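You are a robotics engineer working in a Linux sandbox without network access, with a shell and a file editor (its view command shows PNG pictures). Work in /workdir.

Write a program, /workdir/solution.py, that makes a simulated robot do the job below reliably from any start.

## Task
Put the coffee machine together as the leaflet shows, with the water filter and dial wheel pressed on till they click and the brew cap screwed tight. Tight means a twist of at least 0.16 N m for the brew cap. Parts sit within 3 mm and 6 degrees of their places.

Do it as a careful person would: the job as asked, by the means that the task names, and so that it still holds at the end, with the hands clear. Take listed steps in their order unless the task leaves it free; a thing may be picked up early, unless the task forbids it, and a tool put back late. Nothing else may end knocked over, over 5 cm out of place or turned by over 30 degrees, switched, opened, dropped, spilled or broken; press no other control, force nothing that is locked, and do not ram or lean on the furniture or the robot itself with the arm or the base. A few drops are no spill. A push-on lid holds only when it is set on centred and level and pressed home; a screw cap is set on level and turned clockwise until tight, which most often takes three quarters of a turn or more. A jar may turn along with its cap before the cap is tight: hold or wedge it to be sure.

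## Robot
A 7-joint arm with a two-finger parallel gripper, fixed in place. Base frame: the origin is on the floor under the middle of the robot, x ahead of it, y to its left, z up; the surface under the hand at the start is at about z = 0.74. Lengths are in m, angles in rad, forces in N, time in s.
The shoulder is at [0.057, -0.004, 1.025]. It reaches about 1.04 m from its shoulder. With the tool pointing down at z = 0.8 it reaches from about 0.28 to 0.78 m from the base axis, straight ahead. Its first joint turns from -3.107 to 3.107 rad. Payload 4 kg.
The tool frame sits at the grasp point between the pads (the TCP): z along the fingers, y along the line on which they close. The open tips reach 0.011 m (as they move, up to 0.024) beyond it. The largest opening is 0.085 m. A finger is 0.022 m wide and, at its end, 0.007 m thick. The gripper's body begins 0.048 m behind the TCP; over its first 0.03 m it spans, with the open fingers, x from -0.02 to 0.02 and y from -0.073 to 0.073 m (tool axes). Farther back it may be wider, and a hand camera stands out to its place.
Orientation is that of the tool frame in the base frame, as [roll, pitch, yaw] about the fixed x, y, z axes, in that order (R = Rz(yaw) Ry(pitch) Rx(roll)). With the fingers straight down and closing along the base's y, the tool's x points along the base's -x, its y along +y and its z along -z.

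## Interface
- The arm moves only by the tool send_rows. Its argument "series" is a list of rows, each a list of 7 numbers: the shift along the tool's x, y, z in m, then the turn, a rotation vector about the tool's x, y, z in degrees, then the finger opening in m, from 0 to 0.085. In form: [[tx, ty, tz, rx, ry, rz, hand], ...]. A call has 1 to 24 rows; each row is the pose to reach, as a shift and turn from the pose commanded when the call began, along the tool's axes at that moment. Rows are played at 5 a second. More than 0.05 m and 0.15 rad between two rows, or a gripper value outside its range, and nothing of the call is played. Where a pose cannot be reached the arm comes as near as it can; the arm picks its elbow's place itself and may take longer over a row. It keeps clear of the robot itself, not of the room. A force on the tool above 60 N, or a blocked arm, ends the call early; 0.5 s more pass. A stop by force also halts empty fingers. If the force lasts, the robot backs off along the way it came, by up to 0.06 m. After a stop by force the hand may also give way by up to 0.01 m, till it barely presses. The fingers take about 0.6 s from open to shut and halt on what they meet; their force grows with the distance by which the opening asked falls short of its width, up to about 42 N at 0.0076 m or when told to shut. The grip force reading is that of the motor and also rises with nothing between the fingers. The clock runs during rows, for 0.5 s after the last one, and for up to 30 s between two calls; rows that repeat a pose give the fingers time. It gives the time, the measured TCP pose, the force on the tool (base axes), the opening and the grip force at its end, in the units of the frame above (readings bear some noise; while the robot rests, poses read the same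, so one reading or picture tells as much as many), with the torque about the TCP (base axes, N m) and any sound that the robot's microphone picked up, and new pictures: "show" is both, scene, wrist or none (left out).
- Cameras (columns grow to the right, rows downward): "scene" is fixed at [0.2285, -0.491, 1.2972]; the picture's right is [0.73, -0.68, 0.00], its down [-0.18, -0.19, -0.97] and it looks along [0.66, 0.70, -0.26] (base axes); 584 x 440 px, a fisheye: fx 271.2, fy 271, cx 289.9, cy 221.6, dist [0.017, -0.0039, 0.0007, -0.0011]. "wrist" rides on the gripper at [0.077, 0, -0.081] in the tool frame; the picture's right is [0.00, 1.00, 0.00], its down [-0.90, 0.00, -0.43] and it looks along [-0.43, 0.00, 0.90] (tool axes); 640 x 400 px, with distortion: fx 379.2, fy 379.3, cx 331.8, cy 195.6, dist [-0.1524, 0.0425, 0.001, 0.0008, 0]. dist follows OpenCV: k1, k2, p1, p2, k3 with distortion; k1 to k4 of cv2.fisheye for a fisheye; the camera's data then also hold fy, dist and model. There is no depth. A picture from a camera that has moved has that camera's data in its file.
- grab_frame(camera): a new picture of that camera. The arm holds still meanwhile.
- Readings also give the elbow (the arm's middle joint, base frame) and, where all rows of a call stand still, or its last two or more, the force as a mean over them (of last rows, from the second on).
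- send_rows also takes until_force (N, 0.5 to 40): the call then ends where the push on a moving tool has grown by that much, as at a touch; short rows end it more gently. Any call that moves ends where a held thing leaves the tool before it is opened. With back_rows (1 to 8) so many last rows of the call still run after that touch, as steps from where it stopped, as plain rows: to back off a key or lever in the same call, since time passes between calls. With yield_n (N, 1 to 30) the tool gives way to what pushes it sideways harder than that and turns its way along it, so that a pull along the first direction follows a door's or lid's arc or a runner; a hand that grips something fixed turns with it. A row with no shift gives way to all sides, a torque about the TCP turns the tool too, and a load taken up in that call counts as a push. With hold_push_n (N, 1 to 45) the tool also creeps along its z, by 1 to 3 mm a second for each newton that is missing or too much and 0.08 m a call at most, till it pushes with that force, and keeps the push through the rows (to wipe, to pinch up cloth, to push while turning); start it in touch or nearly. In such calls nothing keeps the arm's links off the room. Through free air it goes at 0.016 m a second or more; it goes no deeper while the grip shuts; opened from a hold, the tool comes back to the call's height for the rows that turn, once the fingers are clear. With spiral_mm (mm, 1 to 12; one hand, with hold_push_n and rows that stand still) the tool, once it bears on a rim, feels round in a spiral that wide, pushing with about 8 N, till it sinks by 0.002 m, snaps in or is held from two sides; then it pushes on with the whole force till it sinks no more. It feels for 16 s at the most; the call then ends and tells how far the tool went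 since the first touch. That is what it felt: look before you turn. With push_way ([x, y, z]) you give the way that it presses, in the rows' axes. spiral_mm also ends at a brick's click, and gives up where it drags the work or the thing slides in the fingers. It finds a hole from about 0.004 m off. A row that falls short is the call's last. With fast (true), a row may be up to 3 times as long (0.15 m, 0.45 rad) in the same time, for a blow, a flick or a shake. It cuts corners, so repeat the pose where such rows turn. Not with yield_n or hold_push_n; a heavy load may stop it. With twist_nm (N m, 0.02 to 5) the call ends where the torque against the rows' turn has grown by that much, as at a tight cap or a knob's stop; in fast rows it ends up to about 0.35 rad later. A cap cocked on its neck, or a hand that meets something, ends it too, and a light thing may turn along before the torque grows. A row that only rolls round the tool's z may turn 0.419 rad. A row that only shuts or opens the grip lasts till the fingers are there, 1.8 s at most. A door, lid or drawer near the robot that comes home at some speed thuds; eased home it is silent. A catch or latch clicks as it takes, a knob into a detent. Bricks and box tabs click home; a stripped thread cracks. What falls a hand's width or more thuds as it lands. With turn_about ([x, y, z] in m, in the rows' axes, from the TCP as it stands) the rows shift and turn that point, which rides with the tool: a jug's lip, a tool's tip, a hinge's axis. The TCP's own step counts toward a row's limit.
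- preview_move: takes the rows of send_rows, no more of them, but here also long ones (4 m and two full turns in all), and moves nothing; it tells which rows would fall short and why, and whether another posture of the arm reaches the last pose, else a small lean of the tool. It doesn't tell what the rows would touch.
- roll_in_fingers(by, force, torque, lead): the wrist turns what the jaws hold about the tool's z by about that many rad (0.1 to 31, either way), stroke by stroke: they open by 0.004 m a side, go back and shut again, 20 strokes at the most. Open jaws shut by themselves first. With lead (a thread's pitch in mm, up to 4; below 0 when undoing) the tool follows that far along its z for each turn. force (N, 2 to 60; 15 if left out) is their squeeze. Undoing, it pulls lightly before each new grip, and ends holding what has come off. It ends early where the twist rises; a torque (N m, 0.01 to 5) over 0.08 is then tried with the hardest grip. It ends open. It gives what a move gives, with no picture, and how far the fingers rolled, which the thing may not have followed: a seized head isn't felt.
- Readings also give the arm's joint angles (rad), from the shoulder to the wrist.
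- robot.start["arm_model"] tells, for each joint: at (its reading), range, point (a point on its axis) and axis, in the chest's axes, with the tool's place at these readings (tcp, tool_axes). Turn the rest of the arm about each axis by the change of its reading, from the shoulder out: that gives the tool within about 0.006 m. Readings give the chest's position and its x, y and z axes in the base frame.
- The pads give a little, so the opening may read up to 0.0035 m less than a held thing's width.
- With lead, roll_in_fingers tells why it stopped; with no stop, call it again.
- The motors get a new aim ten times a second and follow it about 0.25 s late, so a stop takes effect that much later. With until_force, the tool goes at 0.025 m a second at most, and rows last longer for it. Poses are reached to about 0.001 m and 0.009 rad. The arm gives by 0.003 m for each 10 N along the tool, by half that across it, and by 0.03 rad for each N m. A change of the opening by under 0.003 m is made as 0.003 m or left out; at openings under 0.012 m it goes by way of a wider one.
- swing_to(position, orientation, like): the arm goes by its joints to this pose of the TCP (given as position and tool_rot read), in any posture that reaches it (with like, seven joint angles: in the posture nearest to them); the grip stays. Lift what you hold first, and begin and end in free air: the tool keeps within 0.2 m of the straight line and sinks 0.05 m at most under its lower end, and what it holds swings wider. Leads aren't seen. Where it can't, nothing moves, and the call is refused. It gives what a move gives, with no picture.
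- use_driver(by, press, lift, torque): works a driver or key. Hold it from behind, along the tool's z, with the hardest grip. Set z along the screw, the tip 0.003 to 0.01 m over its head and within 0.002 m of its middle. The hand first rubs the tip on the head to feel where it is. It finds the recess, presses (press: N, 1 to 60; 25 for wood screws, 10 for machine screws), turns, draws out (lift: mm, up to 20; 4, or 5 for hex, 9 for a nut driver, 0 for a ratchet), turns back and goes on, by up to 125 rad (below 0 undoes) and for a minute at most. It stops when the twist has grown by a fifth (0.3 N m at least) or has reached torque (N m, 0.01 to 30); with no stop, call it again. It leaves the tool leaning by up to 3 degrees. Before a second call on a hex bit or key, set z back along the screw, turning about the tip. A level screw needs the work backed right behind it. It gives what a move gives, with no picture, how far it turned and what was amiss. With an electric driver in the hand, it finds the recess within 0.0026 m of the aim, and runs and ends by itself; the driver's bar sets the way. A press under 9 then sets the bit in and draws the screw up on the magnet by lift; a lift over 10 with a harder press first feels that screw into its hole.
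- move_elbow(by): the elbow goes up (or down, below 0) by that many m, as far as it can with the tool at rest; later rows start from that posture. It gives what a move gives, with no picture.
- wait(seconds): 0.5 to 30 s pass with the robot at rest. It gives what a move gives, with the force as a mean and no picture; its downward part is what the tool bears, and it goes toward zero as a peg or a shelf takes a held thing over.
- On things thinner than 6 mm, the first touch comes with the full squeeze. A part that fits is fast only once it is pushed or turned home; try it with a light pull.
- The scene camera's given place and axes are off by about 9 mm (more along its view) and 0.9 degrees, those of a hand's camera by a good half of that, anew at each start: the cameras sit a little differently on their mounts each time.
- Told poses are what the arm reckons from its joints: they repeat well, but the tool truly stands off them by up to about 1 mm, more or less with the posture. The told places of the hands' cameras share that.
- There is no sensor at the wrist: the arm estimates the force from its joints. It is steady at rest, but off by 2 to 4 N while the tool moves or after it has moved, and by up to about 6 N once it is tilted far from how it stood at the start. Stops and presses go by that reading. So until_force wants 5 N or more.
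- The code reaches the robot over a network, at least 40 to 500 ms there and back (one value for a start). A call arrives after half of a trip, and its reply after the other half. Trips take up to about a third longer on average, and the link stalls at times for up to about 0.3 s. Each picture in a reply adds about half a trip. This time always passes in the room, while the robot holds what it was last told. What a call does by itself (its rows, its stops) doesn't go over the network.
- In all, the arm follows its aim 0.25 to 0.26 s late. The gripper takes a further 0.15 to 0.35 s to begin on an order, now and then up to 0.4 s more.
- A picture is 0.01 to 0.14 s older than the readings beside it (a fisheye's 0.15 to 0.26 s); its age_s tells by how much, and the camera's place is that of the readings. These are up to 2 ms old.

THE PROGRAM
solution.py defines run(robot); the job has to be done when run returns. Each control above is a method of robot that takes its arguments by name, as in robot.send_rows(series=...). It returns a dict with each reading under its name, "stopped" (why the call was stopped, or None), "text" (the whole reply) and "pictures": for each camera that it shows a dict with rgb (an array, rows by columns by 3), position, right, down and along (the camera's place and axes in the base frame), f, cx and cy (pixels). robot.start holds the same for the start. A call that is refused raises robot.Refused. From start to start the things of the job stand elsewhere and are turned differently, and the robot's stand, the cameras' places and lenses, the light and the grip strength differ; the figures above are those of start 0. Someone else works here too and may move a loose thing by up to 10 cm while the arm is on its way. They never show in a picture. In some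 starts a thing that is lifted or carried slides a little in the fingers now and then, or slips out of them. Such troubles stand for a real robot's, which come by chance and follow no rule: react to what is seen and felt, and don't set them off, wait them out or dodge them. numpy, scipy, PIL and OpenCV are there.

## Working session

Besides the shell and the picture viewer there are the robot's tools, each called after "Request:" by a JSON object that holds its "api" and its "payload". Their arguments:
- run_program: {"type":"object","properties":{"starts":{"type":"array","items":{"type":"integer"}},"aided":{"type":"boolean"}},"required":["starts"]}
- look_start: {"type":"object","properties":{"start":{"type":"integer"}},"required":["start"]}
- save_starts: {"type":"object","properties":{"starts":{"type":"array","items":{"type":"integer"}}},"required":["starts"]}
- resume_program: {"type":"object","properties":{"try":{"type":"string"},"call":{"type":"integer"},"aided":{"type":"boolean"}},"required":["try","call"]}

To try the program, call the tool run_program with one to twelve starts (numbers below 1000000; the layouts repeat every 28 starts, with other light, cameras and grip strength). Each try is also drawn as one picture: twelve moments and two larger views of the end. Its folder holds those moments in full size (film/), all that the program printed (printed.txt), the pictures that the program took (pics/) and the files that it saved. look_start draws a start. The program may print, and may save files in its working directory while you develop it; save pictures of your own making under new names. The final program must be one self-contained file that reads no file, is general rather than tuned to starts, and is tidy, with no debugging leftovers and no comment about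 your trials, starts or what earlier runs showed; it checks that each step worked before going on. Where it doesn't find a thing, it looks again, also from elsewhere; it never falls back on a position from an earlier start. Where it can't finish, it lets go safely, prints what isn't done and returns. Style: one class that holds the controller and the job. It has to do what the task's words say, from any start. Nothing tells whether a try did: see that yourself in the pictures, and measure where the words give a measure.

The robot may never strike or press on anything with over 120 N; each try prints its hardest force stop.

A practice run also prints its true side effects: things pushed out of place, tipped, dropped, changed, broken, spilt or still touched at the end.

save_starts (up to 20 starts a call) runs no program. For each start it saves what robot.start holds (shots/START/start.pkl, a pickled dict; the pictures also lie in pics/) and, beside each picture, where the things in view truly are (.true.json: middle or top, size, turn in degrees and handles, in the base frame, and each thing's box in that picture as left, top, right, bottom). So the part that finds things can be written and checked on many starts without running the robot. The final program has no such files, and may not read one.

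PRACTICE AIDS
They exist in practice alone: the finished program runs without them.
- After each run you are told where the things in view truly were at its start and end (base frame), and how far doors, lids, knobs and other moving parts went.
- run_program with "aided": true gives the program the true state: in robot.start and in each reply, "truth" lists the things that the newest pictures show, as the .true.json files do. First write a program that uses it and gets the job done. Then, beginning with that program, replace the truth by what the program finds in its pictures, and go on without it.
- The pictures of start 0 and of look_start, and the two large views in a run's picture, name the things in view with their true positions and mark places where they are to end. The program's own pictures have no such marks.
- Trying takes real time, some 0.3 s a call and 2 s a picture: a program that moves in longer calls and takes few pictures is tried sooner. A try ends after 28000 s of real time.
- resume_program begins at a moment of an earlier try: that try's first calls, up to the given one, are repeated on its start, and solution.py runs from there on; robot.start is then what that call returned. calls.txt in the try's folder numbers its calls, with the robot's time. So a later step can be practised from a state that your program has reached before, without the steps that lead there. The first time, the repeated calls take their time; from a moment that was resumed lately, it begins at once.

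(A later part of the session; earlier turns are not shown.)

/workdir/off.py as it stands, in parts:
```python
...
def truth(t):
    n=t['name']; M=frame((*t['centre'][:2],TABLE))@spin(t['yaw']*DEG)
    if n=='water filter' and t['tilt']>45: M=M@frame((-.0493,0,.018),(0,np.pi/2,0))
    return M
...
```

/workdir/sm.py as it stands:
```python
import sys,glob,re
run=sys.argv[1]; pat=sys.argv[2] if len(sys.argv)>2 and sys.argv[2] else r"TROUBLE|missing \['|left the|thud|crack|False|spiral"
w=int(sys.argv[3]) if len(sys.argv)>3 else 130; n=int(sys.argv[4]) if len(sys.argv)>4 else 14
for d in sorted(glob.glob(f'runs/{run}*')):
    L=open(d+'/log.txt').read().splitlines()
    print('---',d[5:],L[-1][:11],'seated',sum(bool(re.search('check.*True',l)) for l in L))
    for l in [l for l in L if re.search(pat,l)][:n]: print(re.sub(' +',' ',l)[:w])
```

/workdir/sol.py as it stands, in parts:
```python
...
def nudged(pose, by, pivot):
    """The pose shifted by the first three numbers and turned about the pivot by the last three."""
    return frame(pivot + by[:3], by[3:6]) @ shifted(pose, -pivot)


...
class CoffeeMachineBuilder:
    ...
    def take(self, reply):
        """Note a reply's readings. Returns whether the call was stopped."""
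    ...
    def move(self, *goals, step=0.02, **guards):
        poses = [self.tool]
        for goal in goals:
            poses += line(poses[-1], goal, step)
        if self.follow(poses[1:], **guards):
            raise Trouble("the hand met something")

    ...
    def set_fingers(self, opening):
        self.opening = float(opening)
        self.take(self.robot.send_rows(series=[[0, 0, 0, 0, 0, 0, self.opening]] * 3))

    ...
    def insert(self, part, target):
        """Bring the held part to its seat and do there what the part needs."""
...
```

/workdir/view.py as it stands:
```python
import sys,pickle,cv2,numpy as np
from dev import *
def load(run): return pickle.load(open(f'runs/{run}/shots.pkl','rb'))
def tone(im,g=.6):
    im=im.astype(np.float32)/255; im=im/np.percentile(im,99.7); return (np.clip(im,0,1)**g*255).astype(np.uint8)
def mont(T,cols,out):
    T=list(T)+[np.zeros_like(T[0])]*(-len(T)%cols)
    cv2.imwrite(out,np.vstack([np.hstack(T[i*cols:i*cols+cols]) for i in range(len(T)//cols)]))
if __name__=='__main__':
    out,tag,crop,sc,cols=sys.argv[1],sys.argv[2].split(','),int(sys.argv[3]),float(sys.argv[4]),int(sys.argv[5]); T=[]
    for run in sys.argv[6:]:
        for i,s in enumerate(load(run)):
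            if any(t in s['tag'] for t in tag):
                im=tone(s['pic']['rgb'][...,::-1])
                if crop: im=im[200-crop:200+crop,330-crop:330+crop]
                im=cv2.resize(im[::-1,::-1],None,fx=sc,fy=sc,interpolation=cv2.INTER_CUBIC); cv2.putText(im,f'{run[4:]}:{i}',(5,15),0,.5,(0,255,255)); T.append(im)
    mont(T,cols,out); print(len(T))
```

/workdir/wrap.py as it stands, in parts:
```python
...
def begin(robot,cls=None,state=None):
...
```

```bash
cd /workdir; sed -E 's/ +/ /g' runs/012*/log.txt | cut -c1-330
```

```text
 409 843 start cap [0.534, -0.031, 0.906] -79.0 [0.88, 0.932] machine [0.463, -0.083, 0.811] -90.0 tool [534.4 -32.0 918.0] M [0.04 -0.35 0.20] F [-2.1 -3.9 6.2] w 0.0587 q7 -0.579
 410 888 > roll_in_fingers stopped=the twist at the wrist rose to the torque asked for {'fingers rolled': 7.505, 'strokes': 5} F [-3.2, -0.6, 1.8]
 410 888 s rolled: 7.505
strokes: 5
stopped: the twist at the wrist rose to the torque asked for
 411 888 rolled cap [0.534, -0.031, 0.901] -164.0 [0.875, 0.927] machine [0.464, -0.083, 0.811] -90.0 tool [533.5 -31.4 914.0] M [0.01 -0.45 0.18] F [-3.2 -0.6 1.8] w 0.0736 q7 -1.025
 412 901 > roll_in_fingers stopped=the twist at the wrist rose to the torque asked for {'fingers rolled': 0.017, 'strokes': 2} F [-1.0, -0.3, 1.7]
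 412 901 s rolled: 0.017
strokes: 2
stopped: the twist at the wrist rose to the torque asked for
 413 901 rolled cap [0.534, -0.031, 0.901] -165.0 [0.875, 0.927] machine [0.464, -0.083, 0.811] -90.0 tool [533.9 -31.0 914.2] M [0.06 -0.15 0.01] F [-1.0 -0.3 1.7] w 0.0742 q7 -1.136
 415 904 > send_rows stopped=stopped in row 2: the torque grew by the amount asked; the c {} F [-1.2, -0.5, 2.8]
 415 904 twist 0.3 True turned -0.9 M [0.06 -0.12 -0.01] [0.13 -0.18 -0.06]
 417 906 open cap [0.534, -0.031, 0.901] -165.0 [0.875, 0.927] machine [0.464, -0.083, 0.811] -90.0 tool [533.9 -31.0 914.3] M [0.08 -0.15 0.06] F [-1.1 -1.0 2.5] w 0.07 q7 -1.147
 420 909 > send_rows stopped=stopped in row 3: the torque grew by the amount asked; the c {} F [-2.6, -0.2, 2.8]
 420 909 twist 0.6 True turned -1.5 M [0.12 -0.27 0.08] [0.03 -0.55 -0.03]
 422 911 open cap [0.534, -0.031, 0.901] -165.0 [0.875, 0.927] machine [0.464, -0.083, 0.811] -90.0 tool [534.0 -31.1 914.7] M [0.00 -0.55 0.15] F [-2.5 -0.2 2.0] w 0.07 q7 -1.154
 425 916 > send_rows stopped=stopped in row 4: the torque grew by the amount asked; the c {} F [-1.8, -0.5, 3.4]
 425 916 twist 1.0 True turned -4.9 M [-0.23 -0.32 0.17] [-0.10 -0.14 0.04]
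 427 917 open cap [0.534, -0.031, 0.901] -166.0 [0.875, 0.927] machine [0.464, -0.083, 0.811] -90.0 tool [534.0 -32.0 914.0] M [-0.12 -0.15 0.13] F [-1.8 0.0 3.2] w 0.0709 q7 -1.213
 430 924 twist 2.0 False turned -24.5 M [-0.17 -0.34 0.13] [-0.12 -0.28 0.80]
 432 926 open cap [0.534, -0.031, 0.901] -166.0 [0.875, 0.927] machine [0.463, -0.082, 0.811] -91.0 tool [534.3 -31.2 914.1] M [-0.13 -0.27 0.22] F [-1.7 0.2 0.6] w 0.07 q7 -1.524
 435 933 twist None False turned -23.9 M [0.03 -0.22 0.12] [0.20 -0.44 0.83]
 437 934 open cap [0.533, -0.031, 0.901] -167.0 [0.875, 0.927] machine [0.462, -0.081, 0.811] -92.0 tool [534.2 -30.9 913.3] M [0.06 -0.31 0.18] F [-1.4 -0.7 2.0] w 0.0703 q7 -1.518
```

```bash
cd /workdir && python3 sm.py 011 picked 60 3 | grep -v '^---' | awk '{print $7}' | tr '\n' ' '; cat > solution.py <<'EOF'
import sys
sys.path.insert(0,'/workdir')
def run(robot):
    import wrap, pickle, numpy as np
    from wrap import log, f, P, UP, DEG, nudged, rotation_of, inverse, shifted, frame
    B=wrap.begin(robot,state='/workdir/runs/011_start2/state408.pkl'); B.take(robot.start); B.opening=0.0
    R=B.robot
    def tr(tag):
        R.grab_frame(camera='wrist'); t=R.truth['brew cap']; m=R.truth['coffee machine']
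        log(tag,'cap',t['centre'],t['yaw'],t['foot_top_z'],'machine',m['centre'],m['yaw'],'tool',f(B.tool[:3,3]),f(B.tool[:3,2]),'M',f(B.moment,1,2),'F',f(B.force,1),'w',B.width,'q7',B.joints[6])
    tr('start')
    B.set_fingers(0.072); B.move(nudged(B.tool,np.array([0.0,0,0,0,-4.5*DEG,0]),B.tool[:3,3])); tr('leaned')
    for k in range(2):
        r=R.roll_in_fingers(by=14,force=15,torque=0.3,lead=4); B.take(r); tr('rolled')
EOF
```

```text
41.2 41.5 41.5 29.2 29.1 28.6 40.1 40.8 41.1 42.1 42.0 41.6 33.4 33.4 33.6 41.5 42.2 42.0 
```

Request:
{"api": "resume_program", "payload": {"try": "011_start2", "call": 436, "aided": true}}

```text
start 2: the program ran to its end; ended at 908 s after 8 calls; force stops 0; side effects: none; picture: runs/013_start2/film.png
truly, at the start (base frame, m): coffee machine middle [0.463, -0.083, 0.811], turned -90.0 degrees; capsule bin middle [0.346, 0.097, 0.762], turned 118.0 degrees; drip cup middle [0.611, 0.341, 0.756], turned -16.0 degrees; drip grid middle [0.388, 0.228, 0.747], turned -20.0 degrees; water tank middle [0.599, -0.312, 0.797], turned -5.0 degrees; tank lid middle [0.58, -0.417, 0.752], turned 150.0 degrees; brew chamber middle [0.692, -0.053, 0.764], turned 136.0 degrees; coffee capsule middle [0.31, 0.273, 0.755], turned 119.0 degrees; coffee spout middle [0.306, -0.105, 0.756], turned 14.0 degrees; water filter middle [0.632, -0.18, 0.758], turned -96.0 degrees; brew cap middle [0.554, 0.16, 0.766], turned 59.0 degrees; dial wheel middle [0.337, -0.334, 0.749], turned -116.0 degrees
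truly, at the end (base frame, m): coffee machine middle [0.463, -0.083, 0.811], turned -91.0 degrees; capsule bin middle [0.473, -0.031, 0.79], turned -91.0 degrees; drip cup middle [0.397, -0.03, 0.763], turned -91.0 degrees; drip grid middle [0.396, -0.03, 0.78], turned -91.0 degrees; water tank middle [0.534, -0.143, 0.804], turned -91.0 degrees; tank lid middle [0.534, -0.143, 0.868], turned 88.0 degrees; brew chamber middle [0.784, -0.05, 0.762], turned 92.0 degrees; coffee spout middle [0.306, -0.105, 0.756], turned 14.0 degrees; water filter middle [0.534, -0.143, 0.802], turned 168.0 degrees; brew cap middle [0.534, -0.032, 0.901], turned -166.0 degrees; dial wheel middle [0.406, -0.145, 0.78], turned -117.0 degrees; leaflet middle [0.822, 0.262, 0.873], turned -80.0 degrees
```

```bash
cd /workdir; sed -E 's/ +/ /g' runs/013*/log.txt | cut -c1-330; python3 h1.py > /dev/null
```

```text
 409 843 start cap [0.534, -0.031, 0.906] -79.0 [0.88, 0.932] machine [0.463, -0.083, 0.811] -90.0 tool [534.4 -32.0 918.0] [-2.7 -2.4 -1000.0] M [0.04 -0.35 0.20] F [-2.1 -3.9 6.2] w 0.0587 q7 -0.579
 412 848 leaned cap [0.534, -0.031, 0.906] -79.0 [0.88, 0.932] machine [0.463, -0.083, 0.811] -90.0 tool [534.5 -30.1 916.8] [72.3 -4.5 -997.4] M [0.27 -0.42 0.19] F [-2.8 -2.6 0.7] w 0.0719 q7 -0.567
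 413 894 > roll_in_fingers stopped=the twist at the wrist rose to the torque asked for {'fingers rolled': 7.679, 'strokes': 5} F [-2.2, 0.1, 2.6]
 414 894 rolled cap [0.534, -0.032, 0.901] -165.0 [0.875, 0.927] machine [0.463, -0.083, 0.811] -91.0 tool [533.0 -31.0 914.9] [72.2 -13.3 -997.3] M [-0.12 -0.32 0.10] F [-2.2 0.1 2.6] w 0.0736 q7 -0.983
 415 908 > roll_in_fingers stopped=the twist at the wrist rose to the torque asked for {'fingers rolled': 0.017, 'strokes': 2} F [-2.8, 0.1, 4.7]
 416 908 rolled cap [0.534, -0.032, 0.901] -166.0 [0.875, 0.927] machine [0.463, -0.083, 0.811] -91.0 tool [532.7 -31.1 915.8] [74.1 -12.6 -997.2] M [-0.10 -0.35 0.19] F [-2.8 0.1 4.7] w 0.0752 q7 -1.08
```

View /workdir/a.png

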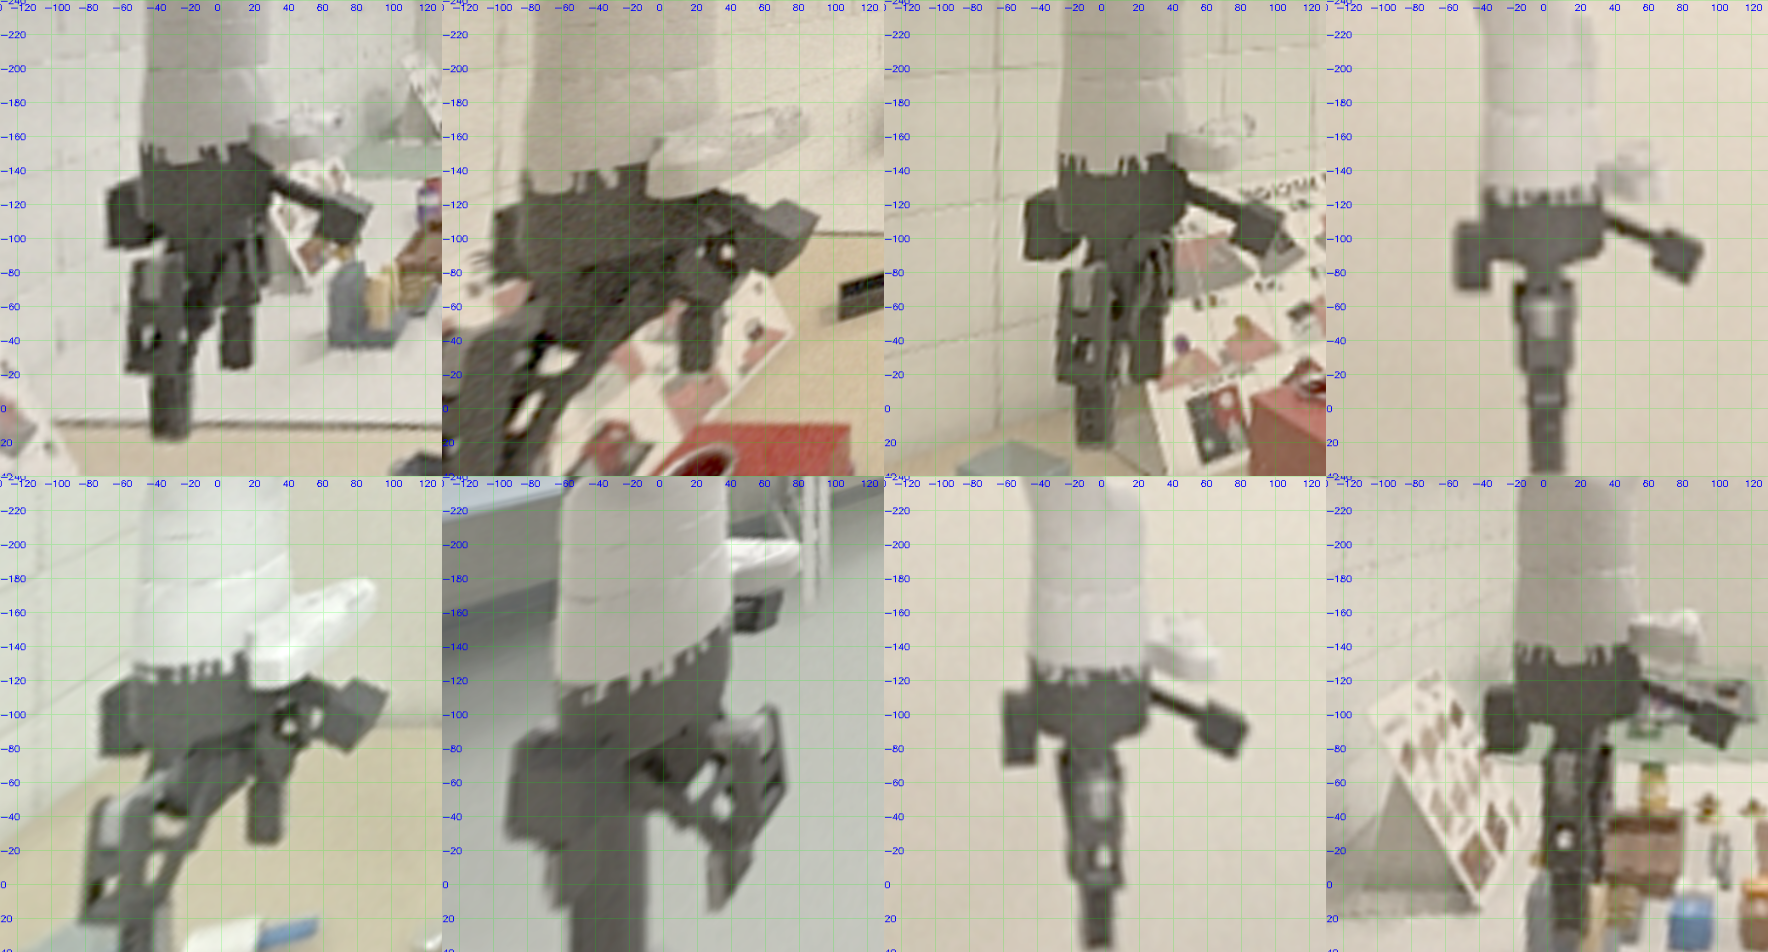

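```bash
cd /workdir; ls; wc -l src/*.py; cat src/00_head.py src/10_models.py src/20_parts.py
```

```text
P.pkl
P2.pkl
__pycache__
a.png
b.png
br.py
build.py
c.png
cal.pkl
core.py
dev.py
h1.py
hd.py
lay.py
lay0.png
lay1.png
m1.py
m2.py
m3.py
m4.py
m5.py
m_scene0.png
m_scene1.png
m_wrist0.png
m_wrist1.png
meas.py
mm.py
mont.py
o0.txt
o1.txt
off.py
pics
reach.py
rect.py
runs
shots
sm.py
sm.sh
sol.py
solution.py
src
start0
t1.py
t2.py
t3.py
t4.py
t5.py
t6.py
t7.py
tab.py
view.py
vw.py
wrap.py
   87 src/00_head.py
  116 src/10_models.py
   81 src/20_parts.py
  269 src/30_vision.py
   74 src/40_arm.py
  379 src/50_job.py
  212 src/60_handle.py
 1218 total
"""Puts the coffee machine together in the order of its leaflet.

Every thing has a small solid model. The wrist camera finds the things by fitting the models'
edges to its pictures, and its own mount is calibrated on the machine. A planner picks grasps
that the arm can reach both where a part lies and at its seat, with a regrasp on the table if
need be. Each part is measured in the hand, seated under a force guard and then checked.

Model sizes are in millimetres, all else is in metres and radians. A pose is a 4 x 4 matrix.
"""
from functools import cache
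from itertools import product
from types import SimpleNamespace as Bag

import cv2
import numpy as np
from scipy.spatial.transform import Rotation

MM = 1e-3
DEG = np.pi / 180
TABLE = 0.74
OPEN = 0.085
UP = np.array([0.0, 0.0, 1.0])
OPPONENTS = np.float32([[1 / 3, 1, 0.5], [1 / 3, -1, 0.5], [1 / 3, 0, -1]])  # brightness, red - green, yellow - blue
inverse = np.linalg.inv
norm = np.linalg.norm


# ---------------------------------------------------------------- poses

def frame(position=(0, 0, 0), rotation=(0, 0, 0)):
    """A pose from a position and a rotation vector or matrix."""
    rotation = np.asarray(rotation, float)
    pose = np.eye(4)
    pose[:3, :3] = cv2.Rodrigues(rotation)[0] if rotation.ndim == 1 else rotation
    pose[:3, 3] = position
    return pose


def spin(angle):
    return frame(rotation=UP * angle)


def shifted(pose, by):
    moved = pose.copy()
    moved[..., :3, 3] += by
    return moved


def nudged(pose, by, pivot):
    """The pose shifted by the first three numbers and turned about the pivot by the last three."""
    return frame(pivot + by[:3], by[3:6]) @ shifted(pose, -pivot)


def apply(pose, points):
    return points @ pose[:3, :3].T + pose[:3, 3]


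def unit(vectors):
    return vectors / (norm(vectors, axis=-1, keepdims=True) + 1e-12)


def rotation_of(pose):
    return Rotation.from_matrix(pose[:3, :3]).as_rotvec()


def between(start, end, share):
    step = inverse(start) @ end
    return start @ frame(step[:3, 3] * share, rotation_of(step) * share)


def line(start, end, step=0.02):
    """Poses along the straight way from start (left out) to end."""
    way = inverse(start) @ end
    count = int(max(norm(way[:3, 3]) / step, norm(rotation_of(way)) / min(7 * step, 0.14))) + 1
    return [between(start, end, (k + 1) / count) for k in range(count)]


def flips_of(pose):
    """Quarter turns between upright and this pose."""
    return round(np.arccos(np.clip(pose[2, 2], -1, 1)) / (np.pi / 2))


def pointing_down(heading, lean=0.0):
    """Fingers down and the camera's side toward the heading; the wrist leans to that side."""
    return spin(heading) @ frame(rotation=(np.pi, 0, 0)) @ frame(rotation=(0, -lean, 0))


# ---------------------------------------------------------------- models

def outline(z, half_x, half_y=None, radius=0.0):
    """The corners of a level rounded rectangle, or of a circle if there is no half_y."""
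    if half_y is None:
        angles = np.arange(32) * np.pi / 16
        return np.column_stack([half_x * np.cos(angles), half_x * np.sin(angles), np.full(32, z)])
    arc = np.linspace(0, np.pi / 2, 5) if radius else np.array([np.pi / 4])
    return np.array([(sx * (half_x - radius) + radius * np.cos(a), sy * (half_y - radius) + radius * np.sin(a), z)
                     for k, (sx, sy) in enumerate(((1, 1), (-1, 1), (-1, -1), (1, -1))) for a in arc + k * np.pi / 2])


def loft(colour, rings, at=(0, 0, 0), turn=(0, 0, 0), ends=(True, True), wall=0):
    """A skin over outlines, up the outside of a body and down its inside. No colour: only a mark."""
    place = frame(np.array(at) * MM, turn)
    local = np.array([outline(*ring) for ring in rings]) * MM
    v = apply(place, local)
    w = np.roll(v, -1, 1)
    side = unit(np.cross(w[1:] - v[:-1], v[1:] - w[:-1]))
    axis = np.broadcast_to(place[:3, 2], v[:1].shape)
    bands = np.concatenate([axis if rings[-1][0] < rings[0][0] else -axis, side, axis])
    edges = [np.stack([v, w, bands[:-1], bands[1:]], -2), np.stack([v[:-1], v[1:], side, np.roll(side, 1, 1)], -2)]
    faces = [np.stack([v[:-1], w[:-1], w[1:]], -2), np.stack([v[:-1], w[1:], v[1:]], -2)]
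    for closed, a, b in zip(ends, (w[0], v[-1]), (v[0], w[-1])):
        if closed:
            faces.append(np.stack([a, b, np.broadcast_to(a.mean(0), a.shape)], -2))
    low, high = local.min((0, 1)), local.max((0, 1))
    radius = high[0] if len(rings[0]) == 2 else sum(rings[0][3:]) * MM
    solid = Bag(pose=place @ frame((low + high) / 2), half=(high - low) / 2, radius=radius, wall=wall * MM)
    return Bag(colour=colour, solid=solid, edges=np.concatenate([e.reshape(-1, 4, 3) for e in edges]),
               faces=np.concatenate([f.reshape(-1, 3, 3) for f in faces]))


def model(lofts, spacing=2.0):
    """Points on the edges (with the normals on both sides), faces, coloured spots and solids."""
    edges = np.concatenate([piece.edges for piece in lofts])
    counts = np.diff(np.round(np.cumsum(norm(edges[:, 1] - edges[:, 0], axis=1)) / (spacing * MM)), prepend=0)
    share = np.concatenate([(np.arange(n) + 0.5) / n for n in counts if n])[:, None]
    a, b, left, right = np.repeat(edges, counts.astype(int), 0).transpose(1, 0, 2)
    dice = np.random.default_rng(0)
    spots = []
    for piece in lofts:
        if piece.colour:
            area = norm(np.cross(piece.faces[:, 1] - piece.faces[:, 0], piece.faces[:, 2] - piece.faces[:, 0]), axis=1)
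            chosen = piece.faces[dice.choice(len(area), int(area.sum() / (5 * spacing * MM) ** 2) + 25, p=area / area.sum())]
            spots.append((piece.colour, (chosen * dice.dirichlet((1, 1, 1), len(chosen))[..., None]).sum(1)))
    points = a + share * (b - a)
    return Bag(points=points, along=unit(b - a), left=left, right=right, crease=(left * right).sum(1) < 0.85,
               faces=np.concatenate([piece.faces[:0 if piece.colour in (None, "clear") else None] for piece in lofts]), spots=spots,
               solids=[piece.solid for piece in lofts if piece.colour],
               skin=np.concatenate([points[::6]] + [s[::2] for _, s in spots]))


def distance(solid, pose, points):
    """How far the points lie outside a solid of a thing at this pose."""
    p = np.abs(apply(inverse(pose @ solid.pose), points))
    x, y = p[:, 0] - solid.half[0] + solid.radius, p[:, 1] - solid.half[1] + solid.radius
    across = np.hypot(np.maximum(x, 0), np.maximum(y, 0)) + np.minimum(np.maximum(x, y), 0) - solid.radius
    if solid.wall:
        across = np.maximum(across, -across - solid.wall)
    upright = p[:, 2] - solid.half[2]
    return np.hypot(np.maximum(across, 0), np.maximum(upright, 0)) + np.minimum(np.maximum(across, upright), 0)


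def fingertip(opening):
    """How far the tips reach beyond the TCP: the fingers swing on 57 mm links."""
    return 0.057 * np.sqrt(1 - (opening / 0.114 - 0.094) ** 2) - 0.0321


def finger_profile(opening):
    """Sections of a finger from its tip backward: z, half width, inner y and outer y."""
    tip, gap = fingertip(opening) / MM, opening / MM / 2
    return [(tip, 11, gap, gap + 7), (tip - 22, 11, gap, gap + 13), (tip - 36, 11, gap, gap + 23),
            (tip - 39, 19, gap + 2, gap + 26), (-48, 20, 0, max(gap + 31, 58)), (-78, 20, 0, 70)]


def finger_faces(opening):
    """A cover for what the fingers hide in a picture, in tool axes."""
    sections = finger_profile(opening)[:5]
    corners = np.array([[(x * (half + 1.5), y, z + 1) for x, y in ((1, inner - 1), (1, outer + 2), (-1, outer + 2), (-1, inner - 1))]
                        for z, half, inner, outer in sections]) * MM
    after = np.roll(corners, -1, 1)
    faces = np.concatenate([np.stack(t, -2).reshape(-1, 3, 3) for t in
                            ((corners[:-1], after[:-1], after[1:]), (corners[:-1], after[1:], corners[1:]))])
    return np.concatenate([faces, faces * (1, -1, 1)])


@cache
def hand_points(opening):
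    """Points on the fingers, the gripper's body, what is mounted on it and the wrist, in tool axes."""
    sections = np.array(finger_profile(opening))
    points = [(x, side * y, z) for a, b, gap in zip(sections, sections[1:], (4, 4, 4, 9, 12))
              for z, half, inner, outer in np.linspace(a, b, int((a[0] - b[0]) / gap) + 2)[:-1]
              for x, y, side in product(np.linspace(-half, half, int(2 * half / gap) + 2), (inner, (inner + outer) / 2, outer), (-1, 1))]
    for box in (((-58, -38), (-22, 0, 22), (-118, -97, -76)), ((58, 76, 95), (-22, 0, 22), (-112, -92, -72)),
                ((52, 72), (-46, -15, 15, 46), (-165, -130))):
        points += product(*box)
    points += [(r * np.cos(a), r * np.sin(a), z) for a in np.arange(10) * np.pi / 5
               for z, r in zip(range(-85, -370, -28), np.linspace(38, 50, 11))]
    return np.array(points) * MM


MACHINE_BODY = [loft("black", [(3.1, 110, 116), (16, 110, 116)], ends=(False, False)),
                loft("red", [(16, 54.8, 69), (135, 54.8, 69)], at=(-52.3, 44.9, 0), ends=(False, True))]
MACHINE_HULL = model(MACHINE_BODY, 5)
MACHINE = model(MACHINE_BODY + [
    loft("black", [(16, 21), (30, 21)], at=(62.9, -56.3, 0), ends=(False, True)),
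    loft("steel", [(30, 4), (41, 4), (42, 3)], at=(62.9, -56.3, 0), ends=(False, True)),
    loft("steel", [(135, 26), (142.6, 26), (142.6, 22.6), (135.2, 22.6)], at=(-52.4, 70.1, 0), ends=(False, False)),
    loft(None, [(135.2, 7.3, 7.3), (135.1, 7.3, 7.3)], at=(-52.3, -5.9, 0), ends=(False, False)),
    loft(None, [(14.6, 29.7, 40.8), (8, 29.7, 40.8)], at=(-52.4, -67.4, 0), ends=(False, False)),
    loft(None, [(14.6, 43.2, 29.7), (8, 43.2, 29.7)], at=(59, 72, 0), ends=(False, False)),
    loft(None, [(0.2, 29.8, 24.6), (0.1, 29.8, 24.6)], at=(-52.4, -24.1, 51.1), turn=(np.pi / 2, 0, 0), ends=(False, False)),
], 3.5)


def part(name, lofts, seat, way, turns, grips, finish=None):
    """A loose part, upright on its own origin.

    seat: its place in the machine's axes. way: offsets from there, from where it is measured in the hand,
    by the mouth of the seat, to where it is let go. turns: in how many headings it fits (0: in any).
    grips: a point that the tips must reach, the axis along which they close, the width and a cost.
    """
    shape = model(lofts)
    rests = []
    for flips, turn in ((0, (0, 0, 0)), (1, (0, 90, 0)), (1, (90, 0, 0)), (1, (0, -90, 0)), (1, (-90, 0, 0)), (2, (180, 0, 0))):
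        pose = frame(rotation=np.array(turn) * DEG)
        points = apply(pose, shape.points)
        size = np.ptp(points, axis=0)
        if not flips or size[2] < 2.1 * size[:2].min() and (flips == 2 or len(rests) <= (1, 4, 2)[turns] and (turns or not turn[0])):
            middle = points.min(0) + size / 2 * (1, 1, 0)
            rests.append(Bag(pose=shifted(pose, -middle), flips=flips, usual=not flips or shape.points[:, 2].max() > 2 * size[2]))
    grasps = []
    for (middle, axis, width, cost), side, lean, depth in product(grips, (0, np.pi), LEANS, (12, 8, 4, 0)):
        pose = frame(np.array(middle) * MM) @ pointing_down(side + (np.pi / 2 if axis == "x" else 0), lean)
        pose = pose @ frame(UP * (depth * MM - fingertip(width * MM)))
        wide = min(OPEN, (width + 20) * MM)
        if not (side and turns != 1) and min(distance(solid, np.eye(4), apply(pose, hand_points(wide))).min() for solid in shape.solids) > MM:
            grasps.append(Bag(pose=pose, width=width * MM, wide=wide, cost=cost + 0.004 * (12 - depth) ** 2))
    return Bag(name=name, shape=shape, seat=frame(np.array(seat) * MM), way=np.array(way) * MM, turns=turns, finish=finish,
               middle=(shape.points.min(0) + shape.points.max(0)) / 2, rests=rests, grasps=grasps,
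               twins=np.array([spin(2 * np.pi * k / (turns or 24)) for k in range(turns or 24)]))


def down(*heights):
    return [(0, 0, height) for height in heights]


LEANS = np.array([0, 180, *(sign * lean for lean in (5, 10, 20, 30, 45, 60, 90, 120, 135, 150) for sign in (1, -1))]) * DEG
PARTS = [
    part("capsule bin",
         [loft("grey", [(0, 28.1, 37.9, 5), (44.4, 28.1, 37.9, 5), (44.4, 25.2, 35, 1), (3, 25.2, 35, 1)], at=(0, 5.6, 0), wall=3),
          loft("steel", [(30, 13.2, 5.7, 2), (39.5, 13.2, 5.7, 2)], at=(0, -37.9, 0))],
         seat=(-52.4, 8.6, 28), way=[(0, -97, 0.8), (0, -80, 0.8), (0, -34, 0.8)], turns=1, finish="push",
         grips=[((0, -25, 30), "x", 56.2, 0), ((0, 5, 26), "x", 56.2, 0.3), ((0, 42, 36), "y", 3, 1.5), ((0, -30.8, 41), "y", 3, 3)]),
    part("drip cup",
         [loft("black", [(0, 29.1, 40.1, 4), (31.4, 29.1, 40.1, 4), (31.4, 26.2, 37.2, 1), (3, 26.2, 37.2, 1)], wall=3)],
         seat=(-52.4, -67.4, 7.2), way=[(0, -22, 28), (0, -22, 12), (0, 0, 11), (0, 0, 0)], turns=2,
         grips=[((0, y, 22), "x", 58.2, abs(y) / 60) for y in (-20, -10, 0, 10, 20)] + [((0, 0, 20), "y", 80.2, 1.5), ((0, 38.6, 24), "y", 3, 1.5)]),
    part("drip grid",
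         [loft("steel", [(6, 28.8, 39.8, 4), (14, 28.8, 39.8, 4)]), loft("black", [(0, 25, 36, 1), (6, 25, 36, 1)])]
         + [loft(None, [(14.1, 19, 1.4), (14, 19, 1.4)], at=(0, 8 * k - 28, 0), ends=(False, False)) for k in range(8)],
         seat=(-52.4, -67.4, 33), way=[(0, -22, 26), (0, -22, 9), (0, 0, 9), (0, 0, 1.5)], turns=2,
         grips=[((0, y, 6.5), "x", 57.8, abs(y) / 30) for y in (-12, -6, 0, 6, 12)] + [((0, 0, 6.5), "y", 79.8, 1.5)]),
    part("dial wheel",
         [loft("steel", [(0, 16.1), (16.8, 16.1), (19, 14.1)])],
         seat=(62.9, -56.3, 30), way=down(30, 15, 0), turns=0, finish="click", grips=[((0, 0, 8), "x", 32.2, 0)]),
    part("water tank",
         [loft("clear", [(0, 42.6, 29, 3.6), (114.8, 42.6, 29, 3.6), (114.8, 40, 26.4, 1), (114, 40, 26.4, 1)], ends=(False, False), wall=3)],
         seat=(59, 72, 7.2), way=down(28, 11, 0), turns=2,
         grips=[((x, 0, 94), "y", 58, abs(x) / 40) for x in (-15, 0, 15)] + [((41.3, 0, 106), "x", 2.6, 1.5)]),
    part("water filter",
         [loft("white", [(0, 17.5), (0.5, 18), (50, 18), (54, 15)]), loft("blue", [(54, 6.9), (98.6, 6.9)])],
         seat=(59, 72, 11), way=down(127, 14, 0), turns=0, finish="click", grips=[((0, 0, 90), "x", 13.8, 0), ((0, 0, 36), "x", 36, 0)]),
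    part("tank lid",
         [loft("black", [(6.3, 42.6, 29.1, 4.3), (10, 42.6, 29.1, 4.3)]), loft("black", [(0, 39.6, 26.1, 1), (6.3, 39.6, 26.1, 1)]),
          loft("black", [(10, 20.1, 7.1, 4.5), (23.1, 20.1, 7.1, 4.5), (25.2, 18, 5, 2.4)])],
         seat=(59, 72, 116), way=down(24, 9, 0), turns=2,
         grips=[((0, 0, 16), "y", 14.2, 0), ((0, 0, 16), "x", 40.2, 0.7), ((0, 0, 6.5), "y", 58.2, 2)]),
    part("brew chamber",
         [loft("gold", [(0, 21.1), (0.9, 22), (48, 22), (48, 18.2), (46.5, 16.6), (30, 16.6)])],
         seat=(-52.4, 70.1, 110.5), way=down(50, 35, 0), turns=0, grips=[((0, 0, 38), "x", 44, 0), ((0, 0, 26), "x", 44, 0)]),
    part("coffee capsule",
         [loft("purple", [(0, 15.1), (0.9, 16), (21.2, 16), (27.1, 13.6), (30, 6)])],
         seat=(-52.4, 70.1, 140.5), way=down(36, 21, 7), turns=0, grips=[((0, 0, 14), "x", 32, 0)]),
    part("brew cap",
         [loft("black", [(0, 29), (44, 29)]), loft("steel", [(44, 30.1), (45, 30.1), (50.2, 26), (52, 10)])],
         seat=(-52.4, 70.1, 135), way=down(45, 11, 0), turns=0, finish="screw", grips=[((0, 0, 30), "x", 59, 0)]),
    part("coffee spout",
         [loft("steel", [(17, 12.1, 39.2, 6.4), (31, 12.1, 39.2, 6.4), (32, 11.1, 38.2, 5.4)]),
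          loft("steel", [(0, 6, 6), (0.7, 6.7, 6.7), (17, 6.7, 6.7)], at=(0, 27.1, 0)),
          loft("black", [(0, 7.4), (8, 8.8), (17, 8.8)], at=(0, -27.2, 0))],
         seat=(-52.3, -33, 118), way=down(35, 20, 0), turns=1,
         grips=[((0, y, 23), "x", 24.2, abs(y - 10) / 40) for y in (-10, 0, 10, 20)] + [((0, 0, 23), "y", 78.4, 1.5)]),
]
```

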